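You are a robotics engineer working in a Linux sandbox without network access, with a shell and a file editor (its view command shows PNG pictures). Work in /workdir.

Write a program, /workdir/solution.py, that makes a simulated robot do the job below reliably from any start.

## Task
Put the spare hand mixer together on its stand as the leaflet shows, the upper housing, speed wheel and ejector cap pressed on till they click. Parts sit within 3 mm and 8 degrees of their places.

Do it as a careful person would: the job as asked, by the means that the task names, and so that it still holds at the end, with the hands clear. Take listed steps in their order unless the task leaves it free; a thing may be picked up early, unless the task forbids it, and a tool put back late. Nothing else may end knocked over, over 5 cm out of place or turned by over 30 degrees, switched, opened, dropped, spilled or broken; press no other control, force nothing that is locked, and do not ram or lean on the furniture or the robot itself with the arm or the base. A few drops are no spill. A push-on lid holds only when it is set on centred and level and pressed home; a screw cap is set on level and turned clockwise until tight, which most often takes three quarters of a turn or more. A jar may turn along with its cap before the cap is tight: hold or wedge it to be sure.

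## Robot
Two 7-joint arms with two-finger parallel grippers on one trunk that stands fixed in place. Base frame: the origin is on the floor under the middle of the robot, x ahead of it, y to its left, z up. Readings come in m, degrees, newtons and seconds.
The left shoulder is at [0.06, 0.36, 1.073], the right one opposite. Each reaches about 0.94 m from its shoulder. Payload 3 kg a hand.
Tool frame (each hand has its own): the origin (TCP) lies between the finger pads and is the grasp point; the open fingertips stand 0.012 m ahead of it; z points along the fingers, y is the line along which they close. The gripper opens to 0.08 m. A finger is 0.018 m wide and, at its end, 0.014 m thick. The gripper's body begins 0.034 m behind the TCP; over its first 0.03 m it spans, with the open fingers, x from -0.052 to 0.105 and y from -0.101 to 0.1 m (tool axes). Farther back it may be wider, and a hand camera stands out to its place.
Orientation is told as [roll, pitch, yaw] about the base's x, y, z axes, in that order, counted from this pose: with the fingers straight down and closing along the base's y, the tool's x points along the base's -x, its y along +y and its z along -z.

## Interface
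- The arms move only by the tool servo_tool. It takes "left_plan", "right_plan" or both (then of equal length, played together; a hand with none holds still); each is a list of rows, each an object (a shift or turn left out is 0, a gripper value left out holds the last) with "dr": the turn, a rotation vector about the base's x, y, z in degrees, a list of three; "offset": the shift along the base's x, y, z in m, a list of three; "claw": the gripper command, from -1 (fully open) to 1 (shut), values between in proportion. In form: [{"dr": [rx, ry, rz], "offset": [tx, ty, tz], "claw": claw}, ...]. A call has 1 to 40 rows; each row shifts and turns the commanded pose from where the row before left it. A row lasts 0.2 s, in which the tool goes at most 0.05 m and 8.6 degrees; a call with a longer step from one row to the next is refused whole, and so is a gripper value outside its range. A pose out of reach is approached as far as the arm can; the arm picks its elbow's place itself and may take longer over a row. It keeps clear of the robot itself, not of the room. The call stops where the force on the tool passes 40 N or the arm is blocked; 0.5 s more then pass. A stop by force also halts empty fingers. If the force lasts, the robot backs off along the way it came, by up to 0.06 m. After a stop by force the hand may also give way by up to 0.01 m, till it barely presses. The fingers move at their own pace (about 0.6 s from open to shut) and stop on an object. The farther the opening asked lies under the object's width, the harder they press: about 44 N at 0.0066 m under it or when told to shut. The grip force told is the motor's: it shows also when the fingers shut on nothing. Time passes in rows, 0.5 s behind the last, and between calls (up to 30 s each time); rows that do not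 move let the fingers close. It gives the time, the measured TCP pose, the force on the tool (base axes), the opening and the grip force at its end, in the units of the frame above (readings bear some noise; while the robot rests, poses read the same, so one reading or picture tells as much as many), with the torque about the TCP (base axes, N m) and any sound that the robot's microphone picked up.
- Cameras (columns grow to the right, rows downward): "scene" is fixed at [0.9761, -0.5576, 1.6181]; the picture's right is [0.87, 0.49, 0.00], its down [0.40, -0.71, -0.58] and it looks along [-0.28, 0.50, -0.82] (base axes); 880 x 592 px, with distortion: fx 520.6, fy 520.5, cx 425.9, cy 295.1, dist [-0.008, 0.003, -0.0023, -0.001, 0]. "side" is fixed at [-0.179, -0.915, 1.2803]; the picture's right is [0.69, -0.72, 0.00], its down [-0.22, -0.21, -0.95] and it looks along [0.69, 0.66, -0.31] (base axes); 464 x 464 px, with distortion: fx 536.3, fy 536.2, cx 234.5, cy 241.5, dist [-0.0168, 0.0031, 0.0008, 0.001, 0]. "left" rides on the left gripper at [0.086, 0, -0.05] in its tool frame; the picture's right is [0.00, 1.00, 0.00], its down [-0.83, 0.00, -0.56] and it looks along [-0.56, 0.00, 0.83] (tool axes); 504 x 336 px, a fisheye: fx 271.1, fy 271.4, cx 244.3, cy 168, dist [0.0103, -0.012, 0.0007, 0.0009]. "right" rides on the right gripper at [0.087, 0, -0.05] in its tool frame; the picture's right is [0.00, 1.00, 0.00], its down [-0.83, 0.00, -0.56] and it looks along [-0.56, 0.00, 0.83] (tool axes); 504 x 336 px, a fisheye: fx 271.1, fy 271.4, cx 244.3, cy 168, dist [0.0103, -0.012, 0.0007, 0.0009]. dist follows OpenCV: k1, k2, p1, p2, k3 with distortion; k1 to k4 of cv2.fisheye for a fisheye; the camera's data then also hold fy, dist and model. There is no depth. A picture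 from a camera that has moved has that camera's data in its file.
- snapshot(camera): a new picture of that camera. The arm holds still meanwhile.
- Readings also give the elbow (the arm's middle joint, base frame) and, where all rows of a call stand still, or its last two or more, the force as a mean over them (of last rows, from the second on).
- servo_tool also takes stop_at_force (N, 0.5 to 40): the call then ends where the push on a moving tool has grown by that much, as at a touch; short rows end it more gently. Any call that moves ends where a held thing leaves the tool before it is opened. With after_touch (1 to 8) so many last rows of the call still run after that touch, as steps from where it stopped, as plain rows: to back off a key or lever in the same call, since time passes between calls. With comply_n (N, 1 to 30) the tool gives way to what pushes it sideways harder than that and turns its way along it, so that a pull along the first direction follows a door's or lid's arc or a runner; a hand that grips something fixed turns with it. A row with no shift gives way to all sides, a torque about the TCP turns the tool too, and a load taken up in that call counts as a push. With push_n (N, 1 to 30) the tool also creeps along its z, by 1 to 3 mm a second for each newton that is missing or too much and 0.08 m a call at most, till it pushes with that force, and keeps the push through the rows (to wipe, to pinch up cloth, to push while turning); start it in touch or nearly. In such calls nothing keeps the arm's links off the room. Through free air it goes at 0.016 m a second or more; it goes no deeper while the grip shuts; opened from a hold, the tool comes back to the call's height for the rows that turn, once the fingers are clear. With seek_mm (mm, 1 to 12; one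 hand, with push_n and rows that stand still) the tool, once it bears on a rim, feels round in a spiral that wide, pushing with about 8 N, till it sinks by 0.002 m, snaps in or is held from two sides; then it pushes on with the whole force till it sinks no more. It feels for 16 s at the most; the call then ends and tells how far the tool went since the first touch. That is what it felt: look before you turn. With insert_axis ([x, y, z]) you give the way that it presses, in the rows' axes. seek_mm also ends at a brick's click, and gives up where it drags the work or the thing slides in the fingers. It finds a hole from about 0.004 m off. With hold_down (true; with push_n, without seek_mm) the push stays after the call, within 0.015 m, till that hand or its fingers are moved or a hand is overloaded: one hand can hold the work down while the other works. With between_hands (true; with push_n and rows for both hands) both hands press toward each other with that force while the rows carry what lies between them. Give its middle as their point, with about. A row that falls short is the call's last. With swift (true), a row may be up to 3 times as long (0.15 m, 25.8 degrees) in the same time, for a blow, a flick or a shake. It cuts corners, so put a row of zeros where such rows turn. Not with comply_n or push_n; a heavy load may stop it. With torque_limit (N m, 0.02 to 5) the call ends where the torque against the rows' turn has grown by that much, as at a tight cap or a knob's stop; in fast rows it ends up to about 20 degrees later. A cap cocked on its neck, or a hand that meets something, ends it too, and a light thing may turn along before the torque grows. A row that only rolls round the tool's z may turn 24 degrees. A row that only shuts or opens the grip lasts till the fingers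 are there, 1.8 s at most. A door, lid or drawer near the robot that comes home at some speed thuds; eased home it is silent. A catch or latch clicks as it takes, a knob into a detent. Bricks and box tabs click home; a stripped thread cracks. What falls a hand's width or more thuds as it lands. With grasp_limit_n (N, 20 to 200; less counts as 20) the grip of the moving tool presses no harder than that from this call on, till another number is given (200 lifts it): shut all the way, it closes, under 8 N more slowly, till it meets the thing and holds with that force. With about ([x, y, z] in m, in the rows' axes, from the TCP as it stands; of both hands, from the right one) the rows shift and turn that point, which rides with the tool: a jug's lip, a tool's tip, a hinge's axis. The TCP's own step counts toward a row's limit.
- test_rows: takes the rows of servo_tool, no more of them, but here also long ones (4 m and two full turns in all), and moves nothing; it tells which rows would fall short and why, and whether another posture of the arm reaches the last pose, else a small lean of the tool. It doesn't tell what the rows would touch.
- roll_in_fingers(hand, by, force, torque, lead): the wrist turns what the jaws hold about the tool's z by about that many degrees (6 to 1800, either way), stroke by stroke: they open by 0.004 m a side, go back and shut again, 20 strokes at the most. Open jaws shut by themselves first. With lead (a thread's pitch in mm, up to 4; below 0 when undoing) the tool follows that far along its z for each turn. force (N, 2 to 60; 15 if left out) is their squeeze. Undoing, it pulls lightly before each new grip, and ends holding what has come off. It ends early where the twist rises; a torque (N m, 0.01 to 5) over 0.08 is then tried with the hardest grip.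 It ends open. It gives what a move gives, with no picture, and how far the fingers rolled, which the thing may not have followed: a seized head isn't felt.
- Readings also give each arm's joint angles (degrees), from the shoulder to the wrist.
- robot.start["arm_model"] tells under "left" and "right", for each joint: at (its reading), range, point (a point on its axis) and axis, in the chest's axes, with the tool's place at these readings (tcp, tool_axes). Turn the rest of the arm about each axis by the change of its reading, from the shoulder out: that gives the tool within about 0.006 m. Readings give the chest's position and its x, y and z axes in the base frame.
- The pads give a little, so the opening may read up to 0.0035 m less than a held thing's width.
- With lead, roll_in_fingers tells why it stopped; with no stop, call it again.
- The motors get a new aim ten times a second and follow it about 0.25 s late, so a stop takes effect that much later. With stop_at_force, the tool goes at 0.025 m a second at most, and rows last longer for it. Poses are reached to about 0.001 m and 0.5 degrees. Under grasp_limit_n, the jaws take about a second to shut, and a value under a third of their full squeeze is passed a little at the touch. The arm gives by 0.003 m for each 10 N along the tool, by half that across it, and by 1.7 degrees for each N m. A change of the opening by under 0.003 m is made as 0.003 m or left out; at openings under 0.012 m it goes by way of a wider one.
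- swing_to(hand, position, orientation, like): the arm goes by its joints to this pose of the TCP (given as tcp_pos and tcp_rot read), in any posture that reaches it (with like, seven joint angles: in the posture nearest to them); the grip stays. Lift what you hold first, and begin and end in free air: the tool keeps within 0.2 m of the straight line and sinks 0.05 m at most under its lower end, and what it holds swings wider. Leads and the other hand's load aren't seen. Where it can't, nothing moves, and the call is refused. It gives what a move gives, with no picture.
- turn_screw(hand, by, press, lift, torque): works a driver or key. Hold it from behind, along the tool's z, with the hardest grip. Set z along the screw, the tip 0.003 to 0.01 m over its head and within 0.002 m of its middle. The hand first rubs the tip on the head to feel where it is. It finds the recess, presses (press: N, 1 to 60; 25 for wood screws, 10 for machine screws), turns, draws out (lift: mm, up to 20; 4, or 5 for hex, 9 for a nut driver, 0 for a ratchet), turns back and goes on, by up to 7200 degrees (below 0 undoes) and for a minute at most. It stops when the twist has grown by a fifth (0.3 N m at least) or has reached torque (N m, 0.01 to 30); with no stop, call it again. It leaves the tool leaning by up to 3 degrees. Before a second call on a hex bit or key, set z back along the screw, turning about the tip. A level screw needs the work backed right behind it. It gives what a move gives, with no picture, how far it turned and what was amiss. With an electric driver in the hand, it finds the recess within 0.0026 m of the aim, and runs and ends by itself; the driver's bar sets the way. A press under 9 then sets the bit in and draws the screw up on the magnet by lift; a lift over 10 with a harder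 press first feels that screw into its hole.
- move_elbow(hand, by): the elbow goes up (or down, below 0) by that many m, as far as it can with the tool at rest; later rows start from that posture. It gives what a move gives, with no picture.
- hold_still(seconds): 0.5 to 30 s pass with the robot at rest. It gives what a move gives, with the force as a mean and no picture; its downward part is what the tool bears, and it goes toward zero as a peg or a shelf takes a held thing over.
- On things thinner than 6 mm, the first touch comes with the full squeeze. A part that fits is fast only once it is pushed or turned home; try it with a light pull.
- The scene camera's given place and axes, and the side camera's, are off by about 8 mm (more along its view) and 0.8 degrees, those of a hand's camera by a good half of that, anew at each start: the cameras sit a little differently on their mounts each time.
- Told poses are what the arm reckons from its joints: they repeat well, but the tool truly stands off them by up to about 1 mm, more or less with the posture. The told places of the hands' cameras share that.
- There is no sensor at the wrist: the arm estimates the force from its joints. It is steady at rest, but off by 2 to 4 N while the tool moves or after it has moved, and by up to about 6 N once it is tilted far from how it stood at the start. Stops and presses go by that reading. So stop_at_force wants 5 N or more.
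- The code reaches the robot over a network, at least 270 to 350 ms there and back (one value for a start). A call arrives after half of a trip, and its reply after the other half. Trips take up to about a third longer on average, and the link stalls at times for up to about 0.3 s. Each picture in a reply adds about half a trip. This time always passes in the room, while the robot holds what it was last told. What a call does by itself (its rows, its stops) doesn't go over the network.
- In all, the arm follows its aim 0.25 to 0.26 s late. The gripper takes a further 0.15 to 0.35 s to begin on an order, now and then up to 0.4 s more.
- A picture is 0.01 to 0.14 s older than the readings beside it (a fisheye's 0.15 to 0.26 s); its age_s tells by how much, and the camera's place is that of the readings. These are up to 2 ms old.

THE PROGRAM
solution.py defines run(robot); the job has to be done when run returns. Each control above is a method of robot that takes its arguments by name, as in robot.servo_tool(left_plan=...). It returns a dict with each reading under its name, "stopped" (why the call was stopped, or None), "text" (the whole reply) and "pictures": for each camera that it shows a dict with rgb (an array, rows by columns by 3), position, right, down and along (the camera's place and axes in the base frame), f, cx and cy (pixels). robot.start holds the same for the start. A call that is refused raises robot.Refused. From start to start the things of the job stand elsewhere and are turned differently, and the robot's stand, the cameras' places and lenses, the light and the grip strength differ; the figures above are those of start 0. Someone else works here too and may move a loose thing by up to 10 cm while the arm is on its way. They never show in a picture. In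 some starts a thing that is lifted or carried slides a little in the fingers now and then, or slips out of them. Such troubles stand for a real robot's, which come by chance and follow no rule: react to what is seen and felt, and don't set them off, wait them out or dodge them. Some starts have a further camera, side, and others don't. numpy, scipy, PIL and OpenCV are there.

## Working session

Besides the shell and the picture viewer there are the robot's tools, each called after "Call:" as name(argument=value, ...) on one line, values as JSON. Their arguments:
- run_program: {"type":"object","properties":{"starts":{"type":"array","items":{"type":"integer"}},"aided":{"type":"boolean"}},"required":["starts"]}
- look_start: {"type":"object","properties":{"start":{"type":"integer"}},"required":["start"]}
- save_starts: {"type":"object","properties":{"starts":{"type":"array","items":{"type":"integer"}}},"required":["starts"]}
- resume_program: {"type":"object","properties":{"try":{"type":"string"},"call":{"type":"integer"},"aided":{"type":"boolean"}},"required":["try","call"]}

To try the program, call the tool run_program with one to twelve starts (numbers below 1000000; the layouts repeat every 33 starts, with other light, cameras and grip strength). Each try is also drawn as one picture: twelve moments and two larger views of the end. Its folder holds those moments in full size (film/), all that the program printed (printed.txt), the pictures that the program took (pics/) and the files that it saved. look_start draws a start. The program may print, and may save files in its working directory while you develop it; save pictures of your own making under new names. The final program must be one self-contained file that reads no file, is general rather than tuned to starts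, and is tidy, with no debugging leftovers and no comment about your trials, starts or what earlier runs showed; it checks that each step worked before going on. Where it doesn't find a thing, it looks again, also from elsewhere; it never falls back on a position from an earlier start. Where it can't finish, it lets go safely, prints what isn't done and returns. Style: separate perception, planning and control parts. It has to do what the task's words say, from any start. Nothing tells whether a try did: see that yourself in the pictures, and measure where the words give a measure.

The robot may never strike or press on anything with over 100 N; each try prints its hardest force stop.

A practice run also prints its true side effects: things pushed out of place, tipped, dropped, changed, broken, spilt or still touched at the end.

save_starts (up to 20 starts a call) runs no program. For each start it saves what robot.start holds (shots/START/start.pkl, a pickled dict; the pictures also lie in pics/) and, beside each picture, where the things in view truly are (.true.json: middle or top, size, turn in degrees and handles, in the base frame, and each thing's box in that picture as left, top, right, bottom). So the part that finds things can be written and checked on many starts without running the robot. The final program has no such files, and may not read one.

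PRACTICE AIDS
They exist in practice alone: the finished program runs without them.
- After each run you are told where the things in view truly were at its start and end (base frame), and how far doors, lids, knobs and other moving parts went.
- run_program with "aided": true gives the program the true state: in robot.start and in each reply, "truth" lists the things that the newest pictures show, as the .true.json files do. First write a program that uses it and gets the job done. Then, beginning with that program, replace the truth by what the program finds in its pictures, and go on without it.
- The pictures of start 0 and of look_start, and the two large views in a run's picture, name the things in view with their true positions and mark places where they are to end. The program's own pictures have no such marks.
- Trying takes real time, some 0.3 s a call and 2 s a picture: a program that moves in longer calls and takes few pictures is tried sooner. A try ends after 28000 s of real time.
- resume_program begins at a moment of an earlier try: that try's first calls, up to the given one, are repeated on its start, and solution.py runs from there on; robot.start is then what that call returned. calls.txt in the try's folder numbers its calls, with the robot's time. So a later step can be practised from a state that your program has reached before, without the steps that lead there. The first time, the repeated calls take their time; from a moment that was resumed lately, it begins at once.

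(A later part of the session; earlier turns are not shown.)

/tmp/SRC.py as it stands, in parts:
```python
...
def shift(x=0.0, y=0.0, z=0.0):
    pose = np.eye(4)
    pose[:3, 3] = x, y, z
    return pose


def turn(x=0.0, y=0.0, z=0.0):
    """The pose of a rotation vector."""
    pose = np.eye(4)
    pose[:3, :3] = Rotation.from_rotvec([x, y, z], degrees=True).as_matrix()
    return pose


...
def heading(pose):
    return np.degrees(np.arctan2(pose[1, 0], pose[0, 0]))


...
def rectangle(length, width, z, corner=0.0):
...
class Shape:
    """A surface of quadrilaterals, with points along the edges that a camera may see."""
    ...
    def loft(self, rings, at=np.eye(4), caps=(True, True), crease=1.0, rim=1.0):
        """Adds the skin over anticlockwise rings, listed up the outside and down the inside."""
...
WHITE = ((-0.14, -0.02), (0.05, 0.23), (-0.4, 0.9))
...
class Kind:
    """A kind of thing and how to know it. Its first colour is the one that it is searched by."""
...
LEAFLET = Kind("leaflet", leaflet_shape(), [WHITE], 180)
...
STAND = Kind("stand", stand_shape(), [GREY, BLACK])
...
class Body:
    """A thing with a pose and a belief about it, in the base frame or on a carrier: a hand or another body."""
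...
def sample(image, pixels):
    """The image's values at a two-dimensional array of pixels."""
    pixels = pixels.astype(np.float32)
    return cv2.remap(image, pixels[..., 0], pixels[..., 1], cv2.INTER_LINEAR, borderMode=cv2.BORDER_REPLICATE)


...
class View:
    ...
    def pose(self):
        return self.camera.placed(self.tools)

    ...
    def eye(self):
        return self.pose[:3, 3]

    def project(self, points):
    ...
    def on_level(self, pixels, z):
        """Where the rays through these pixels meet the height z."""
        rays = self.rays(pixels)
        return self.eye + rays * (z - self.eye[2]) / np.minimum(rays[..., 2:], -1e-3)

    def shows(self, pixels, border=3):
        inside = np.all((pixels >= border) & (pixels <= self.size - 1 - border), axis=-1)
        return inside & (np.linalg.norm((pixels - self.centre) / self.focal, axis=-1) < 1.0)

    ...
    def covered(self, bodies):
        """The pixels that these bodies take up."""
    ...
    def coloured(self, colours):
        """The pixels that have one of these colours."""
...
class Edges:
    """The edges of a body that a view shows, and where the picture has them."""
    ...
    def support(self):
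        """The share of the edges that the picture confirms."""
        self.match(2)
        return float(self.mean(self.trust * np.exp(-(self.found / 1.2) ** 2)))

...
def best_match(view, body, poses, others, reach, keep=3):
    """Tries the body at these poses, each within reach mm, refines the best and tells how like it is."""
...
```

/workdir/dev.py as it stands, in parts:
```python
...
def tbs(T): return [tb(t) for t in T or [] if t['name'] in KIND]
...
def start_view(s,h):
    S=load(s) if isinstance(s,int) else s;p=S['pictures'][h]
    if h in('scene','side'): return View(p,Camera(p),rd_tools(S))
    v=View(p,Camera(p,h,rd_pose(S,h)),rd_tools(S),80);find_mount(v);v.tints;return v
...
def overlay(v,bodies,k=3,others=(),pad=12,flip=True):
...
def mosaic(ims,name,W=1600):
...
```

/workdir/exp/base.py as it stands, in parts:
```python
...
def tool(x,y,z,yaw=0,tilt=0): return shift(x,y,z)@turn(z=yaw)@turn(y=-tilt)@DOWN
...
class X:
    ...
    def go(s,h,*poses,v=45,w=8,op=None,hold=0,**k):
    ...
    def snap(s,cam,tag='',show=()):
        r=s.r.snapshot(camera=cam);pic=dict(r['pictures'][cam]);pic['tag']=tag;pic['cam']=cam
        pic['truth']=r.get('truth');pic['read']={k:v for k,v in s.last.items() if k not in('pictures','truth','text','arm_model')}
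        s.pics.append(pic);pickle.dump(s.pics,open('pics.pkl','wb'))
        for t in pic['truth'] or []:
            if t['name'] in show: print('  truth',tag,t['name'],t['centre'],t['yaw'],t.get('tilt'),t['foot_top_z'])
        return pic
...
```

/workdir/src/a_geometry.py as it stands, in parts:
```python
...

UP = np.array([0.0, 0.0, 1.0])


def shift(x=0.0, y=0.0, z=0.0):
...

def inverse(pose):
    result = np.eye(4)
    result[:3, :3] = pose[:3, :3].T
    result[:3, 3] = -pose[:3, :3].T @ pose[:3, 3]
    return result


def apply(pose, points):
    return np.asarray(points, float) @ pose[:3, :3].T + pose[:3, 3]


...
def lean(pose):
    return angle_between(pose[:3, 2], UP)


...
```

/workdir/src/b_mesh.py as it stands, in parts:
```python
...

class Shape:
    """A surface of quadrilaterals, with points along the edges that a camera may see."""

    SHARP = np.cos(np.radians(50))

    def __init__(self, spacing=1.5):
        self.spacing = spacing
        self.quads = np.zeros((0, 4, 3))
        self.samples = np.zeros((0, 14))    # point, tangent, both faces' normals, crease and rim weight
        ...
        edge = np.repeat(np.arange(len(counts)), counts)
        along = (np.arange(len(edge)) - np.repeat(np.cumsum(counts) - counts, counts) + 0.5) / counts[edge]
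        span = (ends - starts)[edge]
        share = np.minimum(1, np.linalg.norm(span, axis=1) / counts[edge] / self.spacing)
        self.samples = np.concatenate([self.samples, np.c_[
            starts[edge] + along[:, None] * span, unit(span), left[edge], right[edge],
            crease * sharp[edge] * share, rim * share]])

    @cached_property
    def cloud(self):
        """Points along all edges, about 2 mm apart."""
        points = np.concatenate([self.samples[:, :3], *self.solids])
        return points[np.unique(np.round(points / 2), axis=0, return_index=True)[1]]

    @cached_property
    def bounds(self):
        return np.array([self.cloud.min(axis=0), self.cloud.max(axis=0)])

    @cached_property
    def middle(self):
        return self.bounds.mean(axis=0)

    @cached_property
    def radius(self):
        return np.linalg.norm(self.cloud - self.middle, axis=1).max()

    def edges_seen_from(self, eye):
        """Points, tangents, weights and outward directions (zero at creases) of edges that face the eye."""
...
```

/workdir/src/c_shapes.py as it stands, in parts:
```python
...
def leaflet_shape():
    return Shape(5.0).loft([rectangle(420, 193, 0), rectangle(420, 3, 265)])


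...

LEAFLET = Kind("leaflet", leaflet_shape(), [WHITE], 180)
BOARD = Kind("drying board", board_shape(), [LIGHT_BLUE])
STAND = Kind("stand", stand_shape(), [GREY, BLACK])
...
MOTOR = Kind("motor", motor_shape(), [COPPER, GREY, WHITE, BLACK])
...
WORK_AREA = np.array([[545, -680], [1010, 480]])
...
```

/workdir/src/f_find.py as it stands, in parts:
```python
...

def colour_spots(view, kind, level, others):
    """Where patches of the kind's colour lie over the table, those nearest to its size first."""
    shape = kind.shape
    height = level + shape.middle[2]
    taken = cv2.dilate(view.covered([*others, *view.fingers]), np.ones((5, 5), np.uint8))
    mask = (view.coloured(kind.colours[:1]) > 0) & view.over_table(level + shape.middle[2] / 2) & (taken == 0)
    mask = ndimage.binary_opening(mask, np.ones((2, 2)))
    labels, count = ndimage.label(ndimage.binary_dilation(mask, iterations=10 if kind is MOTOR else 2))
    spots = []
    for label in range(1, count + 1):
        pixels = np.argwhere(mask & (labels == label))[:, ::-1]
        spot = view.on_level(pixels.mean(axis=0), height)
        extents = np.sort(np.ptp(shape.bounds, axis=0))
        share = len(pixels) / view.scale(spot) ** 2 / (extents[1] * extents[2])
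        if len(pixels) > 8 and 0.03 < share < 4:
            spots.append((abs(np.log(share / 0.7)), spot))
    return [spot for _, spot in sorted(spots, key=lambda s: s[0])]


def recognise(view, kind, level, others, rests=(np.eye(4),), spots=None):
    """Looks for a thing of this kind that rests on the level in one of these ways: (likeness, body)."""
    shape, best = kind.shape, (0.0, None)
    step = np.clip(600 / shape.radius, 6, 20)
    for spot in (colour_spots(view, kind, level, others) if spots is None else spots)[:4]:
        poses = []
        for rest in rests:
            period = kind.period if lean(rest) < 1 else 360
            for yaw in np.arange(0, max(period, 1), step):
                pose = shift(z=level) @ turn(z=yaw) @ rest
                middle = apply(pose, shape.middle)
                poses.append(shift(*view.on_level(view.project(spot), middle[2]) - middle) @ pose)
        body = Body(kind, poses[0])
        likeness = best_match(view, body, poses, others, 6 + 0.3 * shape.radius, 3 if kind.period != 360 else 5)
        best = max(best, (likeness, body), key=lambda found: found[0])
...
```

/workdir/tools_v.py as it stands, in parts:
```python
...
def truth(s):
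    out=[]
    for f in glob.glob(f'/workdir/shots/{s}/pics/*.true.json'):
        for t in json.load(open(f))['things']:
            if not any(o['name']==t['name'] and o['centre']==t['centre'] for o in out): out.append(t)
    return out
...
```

```bash
cd /workdir; cat > q1.py <<'E'
from dev import *
ims=[]
for s in (0,5):
    T=tbs(truth(s));print([t for t in truth(s) if t['name']=='leaflet'])
    for h in('right','scene'):
        v=start_view(s,h);L=[t for t in T if t.kind is LEAFLET]
        if not L: L=[t for t in tbs(truth(s)) if t.kind is STAND]
        ims.append(overlay(v,L,k=1.5 if h=='right' else 0.86,pad=None))
mosaic(ims,'a')
E
python q1.py; for s in $(seq 0 32); do python -c "
from tools_v import *
print($s,[(t['centre'],t['size'],t['yaw']) for t in truth($s) if t['name']=='leaflet'],[(t['centre'][:2],t['yaw']) for t in truth($s) if t['name'].startswith('upper')])"; done
```

```text
[]
[]
0 [] [([0.816, -0.416], -78.0)]
1 [] [([0.848, -0.417], -67.0)]
2 [] [([0.838, -0.422], -90.0)]
3 [] [([0.865, -0.358], -92.0)]
4 [] [([0.819, -0.409], -74.0)]
5 [] [([0.884, -0.341], -85.0)]
6 [] [([0.811, -0.386], -87.0)]
7 [] [([0.84, -0.422], -89.0)]
8 [] [([0.881, -0.367], -104.0)]
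9 [] [([0.849, -0.414], -64.0)]
10 [] [([0.831, -0.424], -69.0)]
11 [] [([0.849, -0.353], -117.0)]
12 [] [([0.825, -0.407], -75.0)]
13 [] [([0.795, -0.346], -91.0)]
14 [] [([0.841, -0.389], -99.0)]
15 [] [([0.827, -0.408], -91.0)]
16 [] [([0.853, -0.35], -110.0)]
17 [] [([0.866, -0.376], -90.0)]
18 [] [([0.817, -0.38], -83.0)]
19 [] [([0.831, -0.386], -94.0)]
20 [] [([0.834, -0.356], -119.0)]
21 [] [([0.826, -0.413], -110.0)]
22 [] [([0.828, -0.399], -79.0)]
23 [] [([0.827, -0.418], -114.0)]
24 [] [([0.824, -0.384], -85.0)]
25 [] [([0.908, -0.395], -128.0)]
26 [] [([0.832, -0.355], -78.0)]
27 [] [([0.809, -0.395], -100.0)]
28 [] [([0.802, -0.429], -84.0)]
29 [] [([0.863, -0.371], -82.0)]
30 [] [([0.809, -0.39], -83.0)]
31 [] [([0.821, -0.4], -78.0)]
32 [] [([0.819, -0.366], -80.0)]
```

```bash
cd /workdir; cat > q1.py <<'E'
from dev import *
ims=[]
for s in (0,5,25,13):
    v=start_view(s,'scene')
    best=None
    b=Body(LEAFLET,shift(1060,-170,740)@turn(z=-90))
    poses=[shift(1060,-170,740)@turn(z=a) for a in range(-110,-70,4)]
    l=best_match(v,b,poses,[],60);print(s,l,b.pose[:3,3],heading(b.pose),Edges(v,b).support())
    ims.append(overlay(v,[b],k=1.2,pad=20))
    m=(v.coloured([WHITE])*255).astype(np.uint8);ims.append(cv2.resize(np.dstack([m]*3),None,fx=.4,fy=.4))
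mosaic(ims,'a')
E
python q1.py
```

```text
0 0.4736106743169084 [1049.76 -181.3   740.14] -101.95649695543183 0.4736106743169084
5 0.31888586756560366 [1090.8  -164.77  739.89] -92.49988886767919 0.31888586756560366
25 0.39838099131330484 [1094.63 -190.28  740.  ] -92.66947682786369 0.39838099131330484
13 0.522237612701522 [1022.53 -224.17  739.99] -88.28059685532884 0.522237612701522
```

View /workdir/view/a.png

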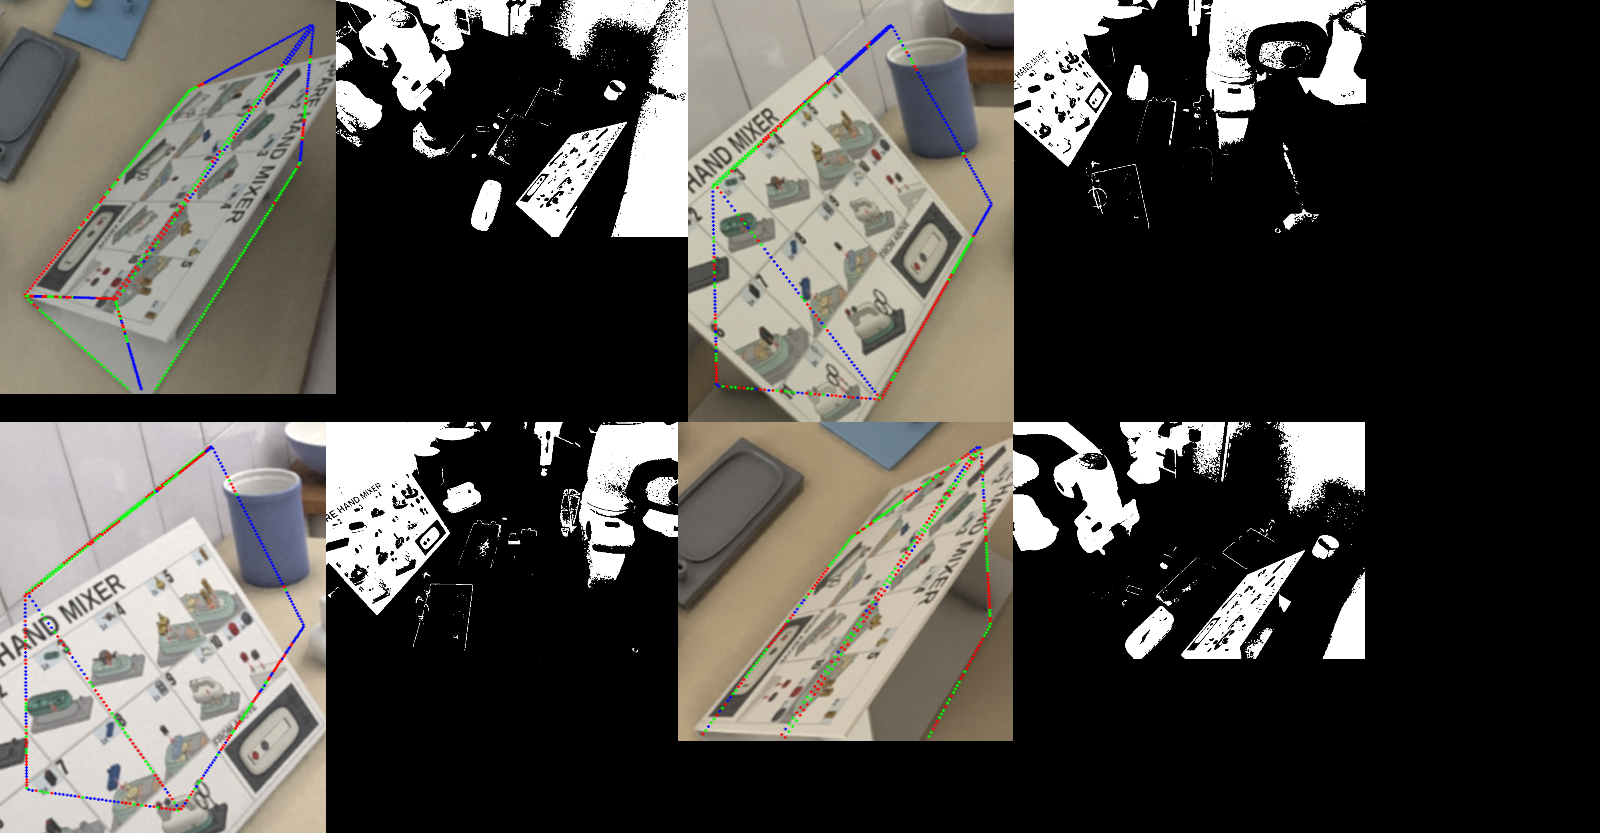

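```bash
cd /workdir; cat > q1.py <<'E'
from dev import *
from scipy.optimize import least_squares
# page outline from the white mask in the scene picture, then fit width / slope / length jointly
def page(w,d,h):
    return Kind('leaflet',Shape(5.0).loft([rectangle(w,3,0),rectangle(w,3,h)+[0,d,0]]),[WHITE])
ims=[]
for s in (0,5,25,13):
  for h in ('scene','right'):
    v=start_view(s,h);res=[]
    for d,hh in ((100,280),(125,269),(150,256),(175,240),(200,220)):
        k=page(420,d,hh);b=Body(k,np.eye(4))
        poses=[shift(x,-170,740)@turn(z=a) for a in range(-110,-70,4) for x in (960,)]
        l=best_match(v,b,poses,[],70);res.append((l,d,hh,b))
    l,d,hh,b=max(res,key=lambda r:r[0]);print(s,h,[round(r[0],2) for r in res],d,hh,b.pose[:3,3],heading(b.pose))
    ims.append(overlay(v,[b],k=1.1 if h=='scene' else 1.4,pad=20))
mosaic(ims,'a')
E
python q1.py
```

```text
0 scene [0.46, 0.54, 0.68, 0.38, 0.28] 150 256 [ 957.32 -158.84  740.13] -101.52819316354181
0 right [0.78, 0.8, 0.9, 0.87, 0.79] 150 256 [ 957.9  -155.97  740.05] -101.89132026881585
5 scene [0.46, 0.47, 0.49, 0.48, 0.34] 150 256 [1000.72 -164.25  739.96] -93.24618864459742
5 right [0.46, 0.46, 0.69, 0.45, 0.47] 150 256 [1003.98  -92.52  740.04] -91.90967246566815
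25 scene [0.41, 0.39, 0.27, 0.31, 0.37] 100 280 [ 968.94 -256.62  740.1 ] -92.65519448786486
25 right [0.23, 0.21, 0.25, 0.23, 0.24] 150 256 [ 910.47 -215.02  739.96] -112.99979780676206
13 scene [0.71, 0.56, 0.51, 0.6, 0.28] 100 280 [ 970.39 -137.58  740.  ] -90.50548142293768
13 right [np.float64(0.74), np.float64(0.81), np.float64(0.81), np.float64(0.81), 0.77] 125 269 [ 926.01 -121.74  740.01] -89.91044309647116
```

View /workdir/view/a.png

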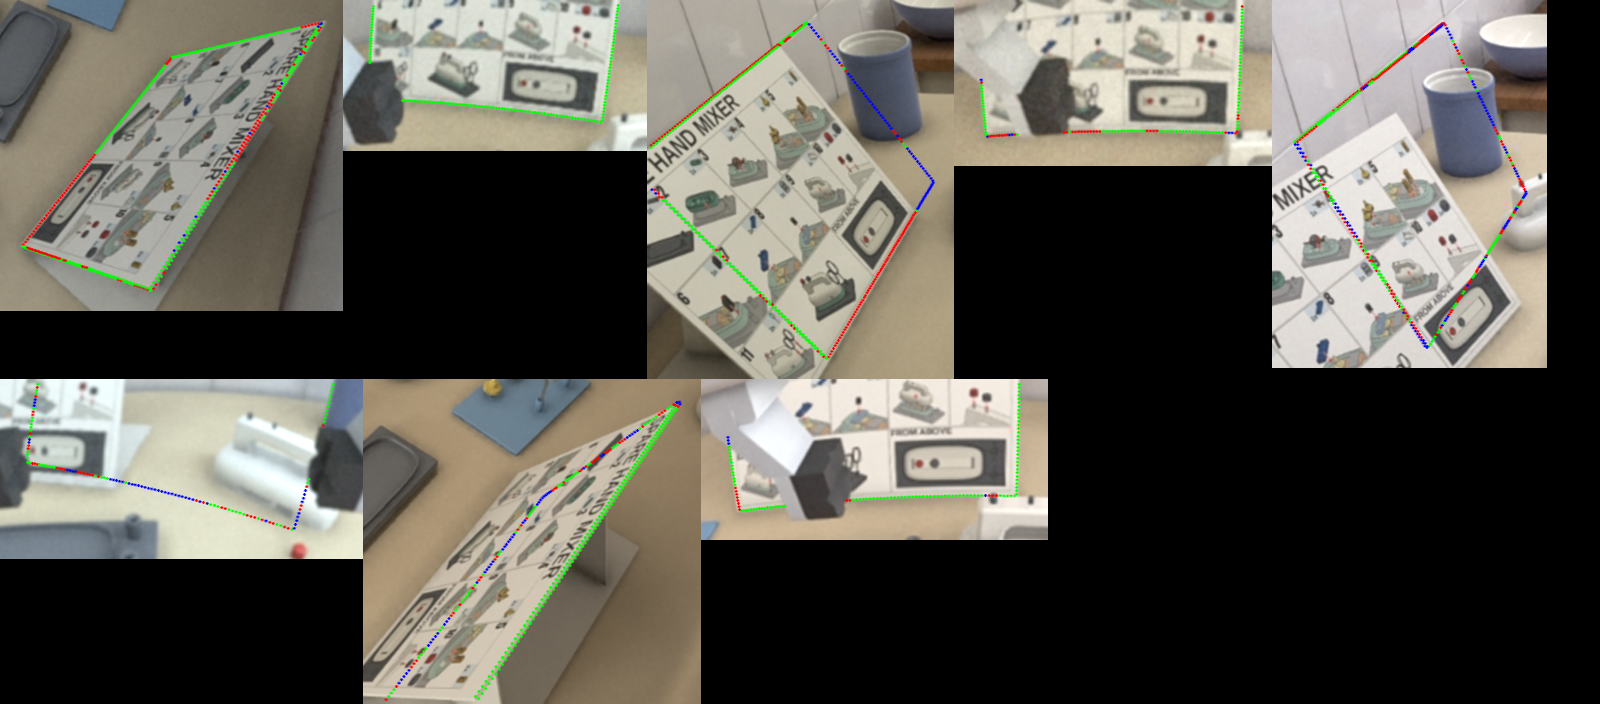

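```bash
cd /workdir; python - <<'E'
import re
p='src/b_mesh.py';s=open(p).read()
old=s[s.index('    @cached_property\n    def cloud'):s.index('    @cached_property\n    def bounds')]
new='''    @cached_property
    def cloud(self):
        """Points on the surface: close together along the edges, wider apart on the faces."""
        points = [self.samples[:, :3], *self.solids]
        for a, b, c, d in self.quads:
            u, v = (np.linspace(0, 1, int(np.linalg.norm(side) / self.spacing / 3) + 2)[1:-1] for side in (b - a, d - a))
            near, far = a + np.outer(u, b - a), d + np.outer(u, c - d)
            points.append((near + v[:, None, None] * (far - near)).reshape(-1, 3))
        points = np.concatenate(points)
        return thinned(points[np.argsort(-points[:, 2])], 2.5)

'''
s=s.replace(old,new)
s=s.replace('''class Shape:''','''def thinned(points, cell):
    """The first of the points in each cell of a grid."""
    return points[np.unique(np.round(points / cell), axis=0, return_index=True)[1]]


class Shape:''')
s=s.replace('''        return np.array([self.cloud.min(axis=0), self.cloud.max(axis=0)])''','''        corners = np.concatenate(self.solids)
        return np.array([corners.min(axis=0), corners.max(axis=0)])''')
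open(p,'w').write(s)

p='src/c_shapes.py';s=open(p).read()
s=s.replace("rectangle(420, 193, 0), rectangle(420, 3, 265)])","rectangle(420, 3, 0), rectangle(420, 3, 257) + [0, 149, 0]])")
s=s.replace('[WHITE], 180)\nBOARD','[WHITE])\nBOARD')
open(p,'w').write(s)

p='src/a_geometry.py';s=open(p).read()
s=s.replace('''UP = np.array([0.0, 0.0, 1.0])
''','''UP = np.array([0.0, 0.0, 1.0])
FINGERS_DOWN = np.diag([-1.0, 1.0, -1.0, 1.0])
''')
s=s.replace('''def inverse(pose):''','''def pointing(x, y, z, yaw=0.0, tilt=0.0):
    """A tool pose: fingers down, tilted about their closing line so that the camera sinks, then turned."""
    return shift(x, y, z) @ turn(z=yaw) @ turn(y=-tilt) @ FINGERS_DOWN


def inverse(pose):''')
open(p,'w').write(s)

p='src/f_find.py';s=open(p).read()
s=s[:s.index('def colour_spots')]+'''def colour_spots(view, kind, level, others):
    """Where patches of the kind's colour and size lie over the table, the clearest first."""
    shape, cell = kind.shape, 2.0
    ground = np.meshgrid(*(np.arange(low, high, cell) for low, high in WORK_AREA.T))
    points = np.dstack([*ground, np.full_like(ground[0], level + 0.6 * shape.bounds[1, 2])])
    pixels = view.project(points)
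    free = 1 - cv2.dilate(view.covered([*others, *view.fingers]), np.ones((5, 5), np.uint8))
    mask = sample(view.coloured(kind.colours[:1]) * free, pixels) * view.shows(pixels)
    width = (12 if kind is MOTOR else 0.4 * shape.radius) / cell
    response = cv2.GaussianBlur(mask, (0, 0), width) - 0.8 * cv2.GaussianBlur(mask, (0, 0), 2 * width)
    peaks = (response == ndimage.maximum_filter(response, int(3 * width) + 1)) & (response > 0.02)
    return list(points[peaks][np.argsort(-response[peaks])])


def recognise(view, kind, spots, level, others, rests=(np.eye(4),)):
    """Looks at these spots for a thing that rests on the level in one of these ways: (likeness, body)."""
    shape, best = kind.shape, (0.0, None)
    step = np.clip(600 / shape.radius, 6, 20)
    for spot in spots[:4]:
        poses = []
        for rest in rests:
            period = kind.period if lean(rest) < 1 else 360
            for yaw in np.arange(0, max(period, 1), step):
                pose = shift(z=level) @ turn(z=yaw) @ rest
                middle = apply(pose, shape.middle)
                poses.append(shift(*view.on_level(view.project(spot), middle[2]) - middle) @ pose)
        body = Body(kind, poses[0])
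        likeness = best_match(view, body, poses, others, 6 + 0.3 * shape.radius, 3 if kind.period != 360 else 6)
        best = max(best, (likeness, body), key=lambda found: found[0])
        if likeness > 0.62:
            break
    return best
'''
open(p,'w').write(s)
E
cat > exp/t5.py <<'E'
def run(robot):
    x=X(robot);L='left';R='right'
    x.go(R,tool(600,-230,960),op=10,hold=3);x.snap(R,'over')
    x.go(R,tool(560,-120,960,0,12),hold=3);x.snap(R,'over2')
    x.go(R,tool(600,-400,930),hold=3);x.snap(R,'over3')
    x.go(L,tool(600,180,960),op=10,hold=3);x.snap(L,'over')
    x.go(L,tool(710,200,930),hold=3);x.snap(L,'over2')
    x.snap('scene','over')
E
cat src/a_geometry.py exp/base.py exp/t5.py > solution.py
```

```text
(no output)
```

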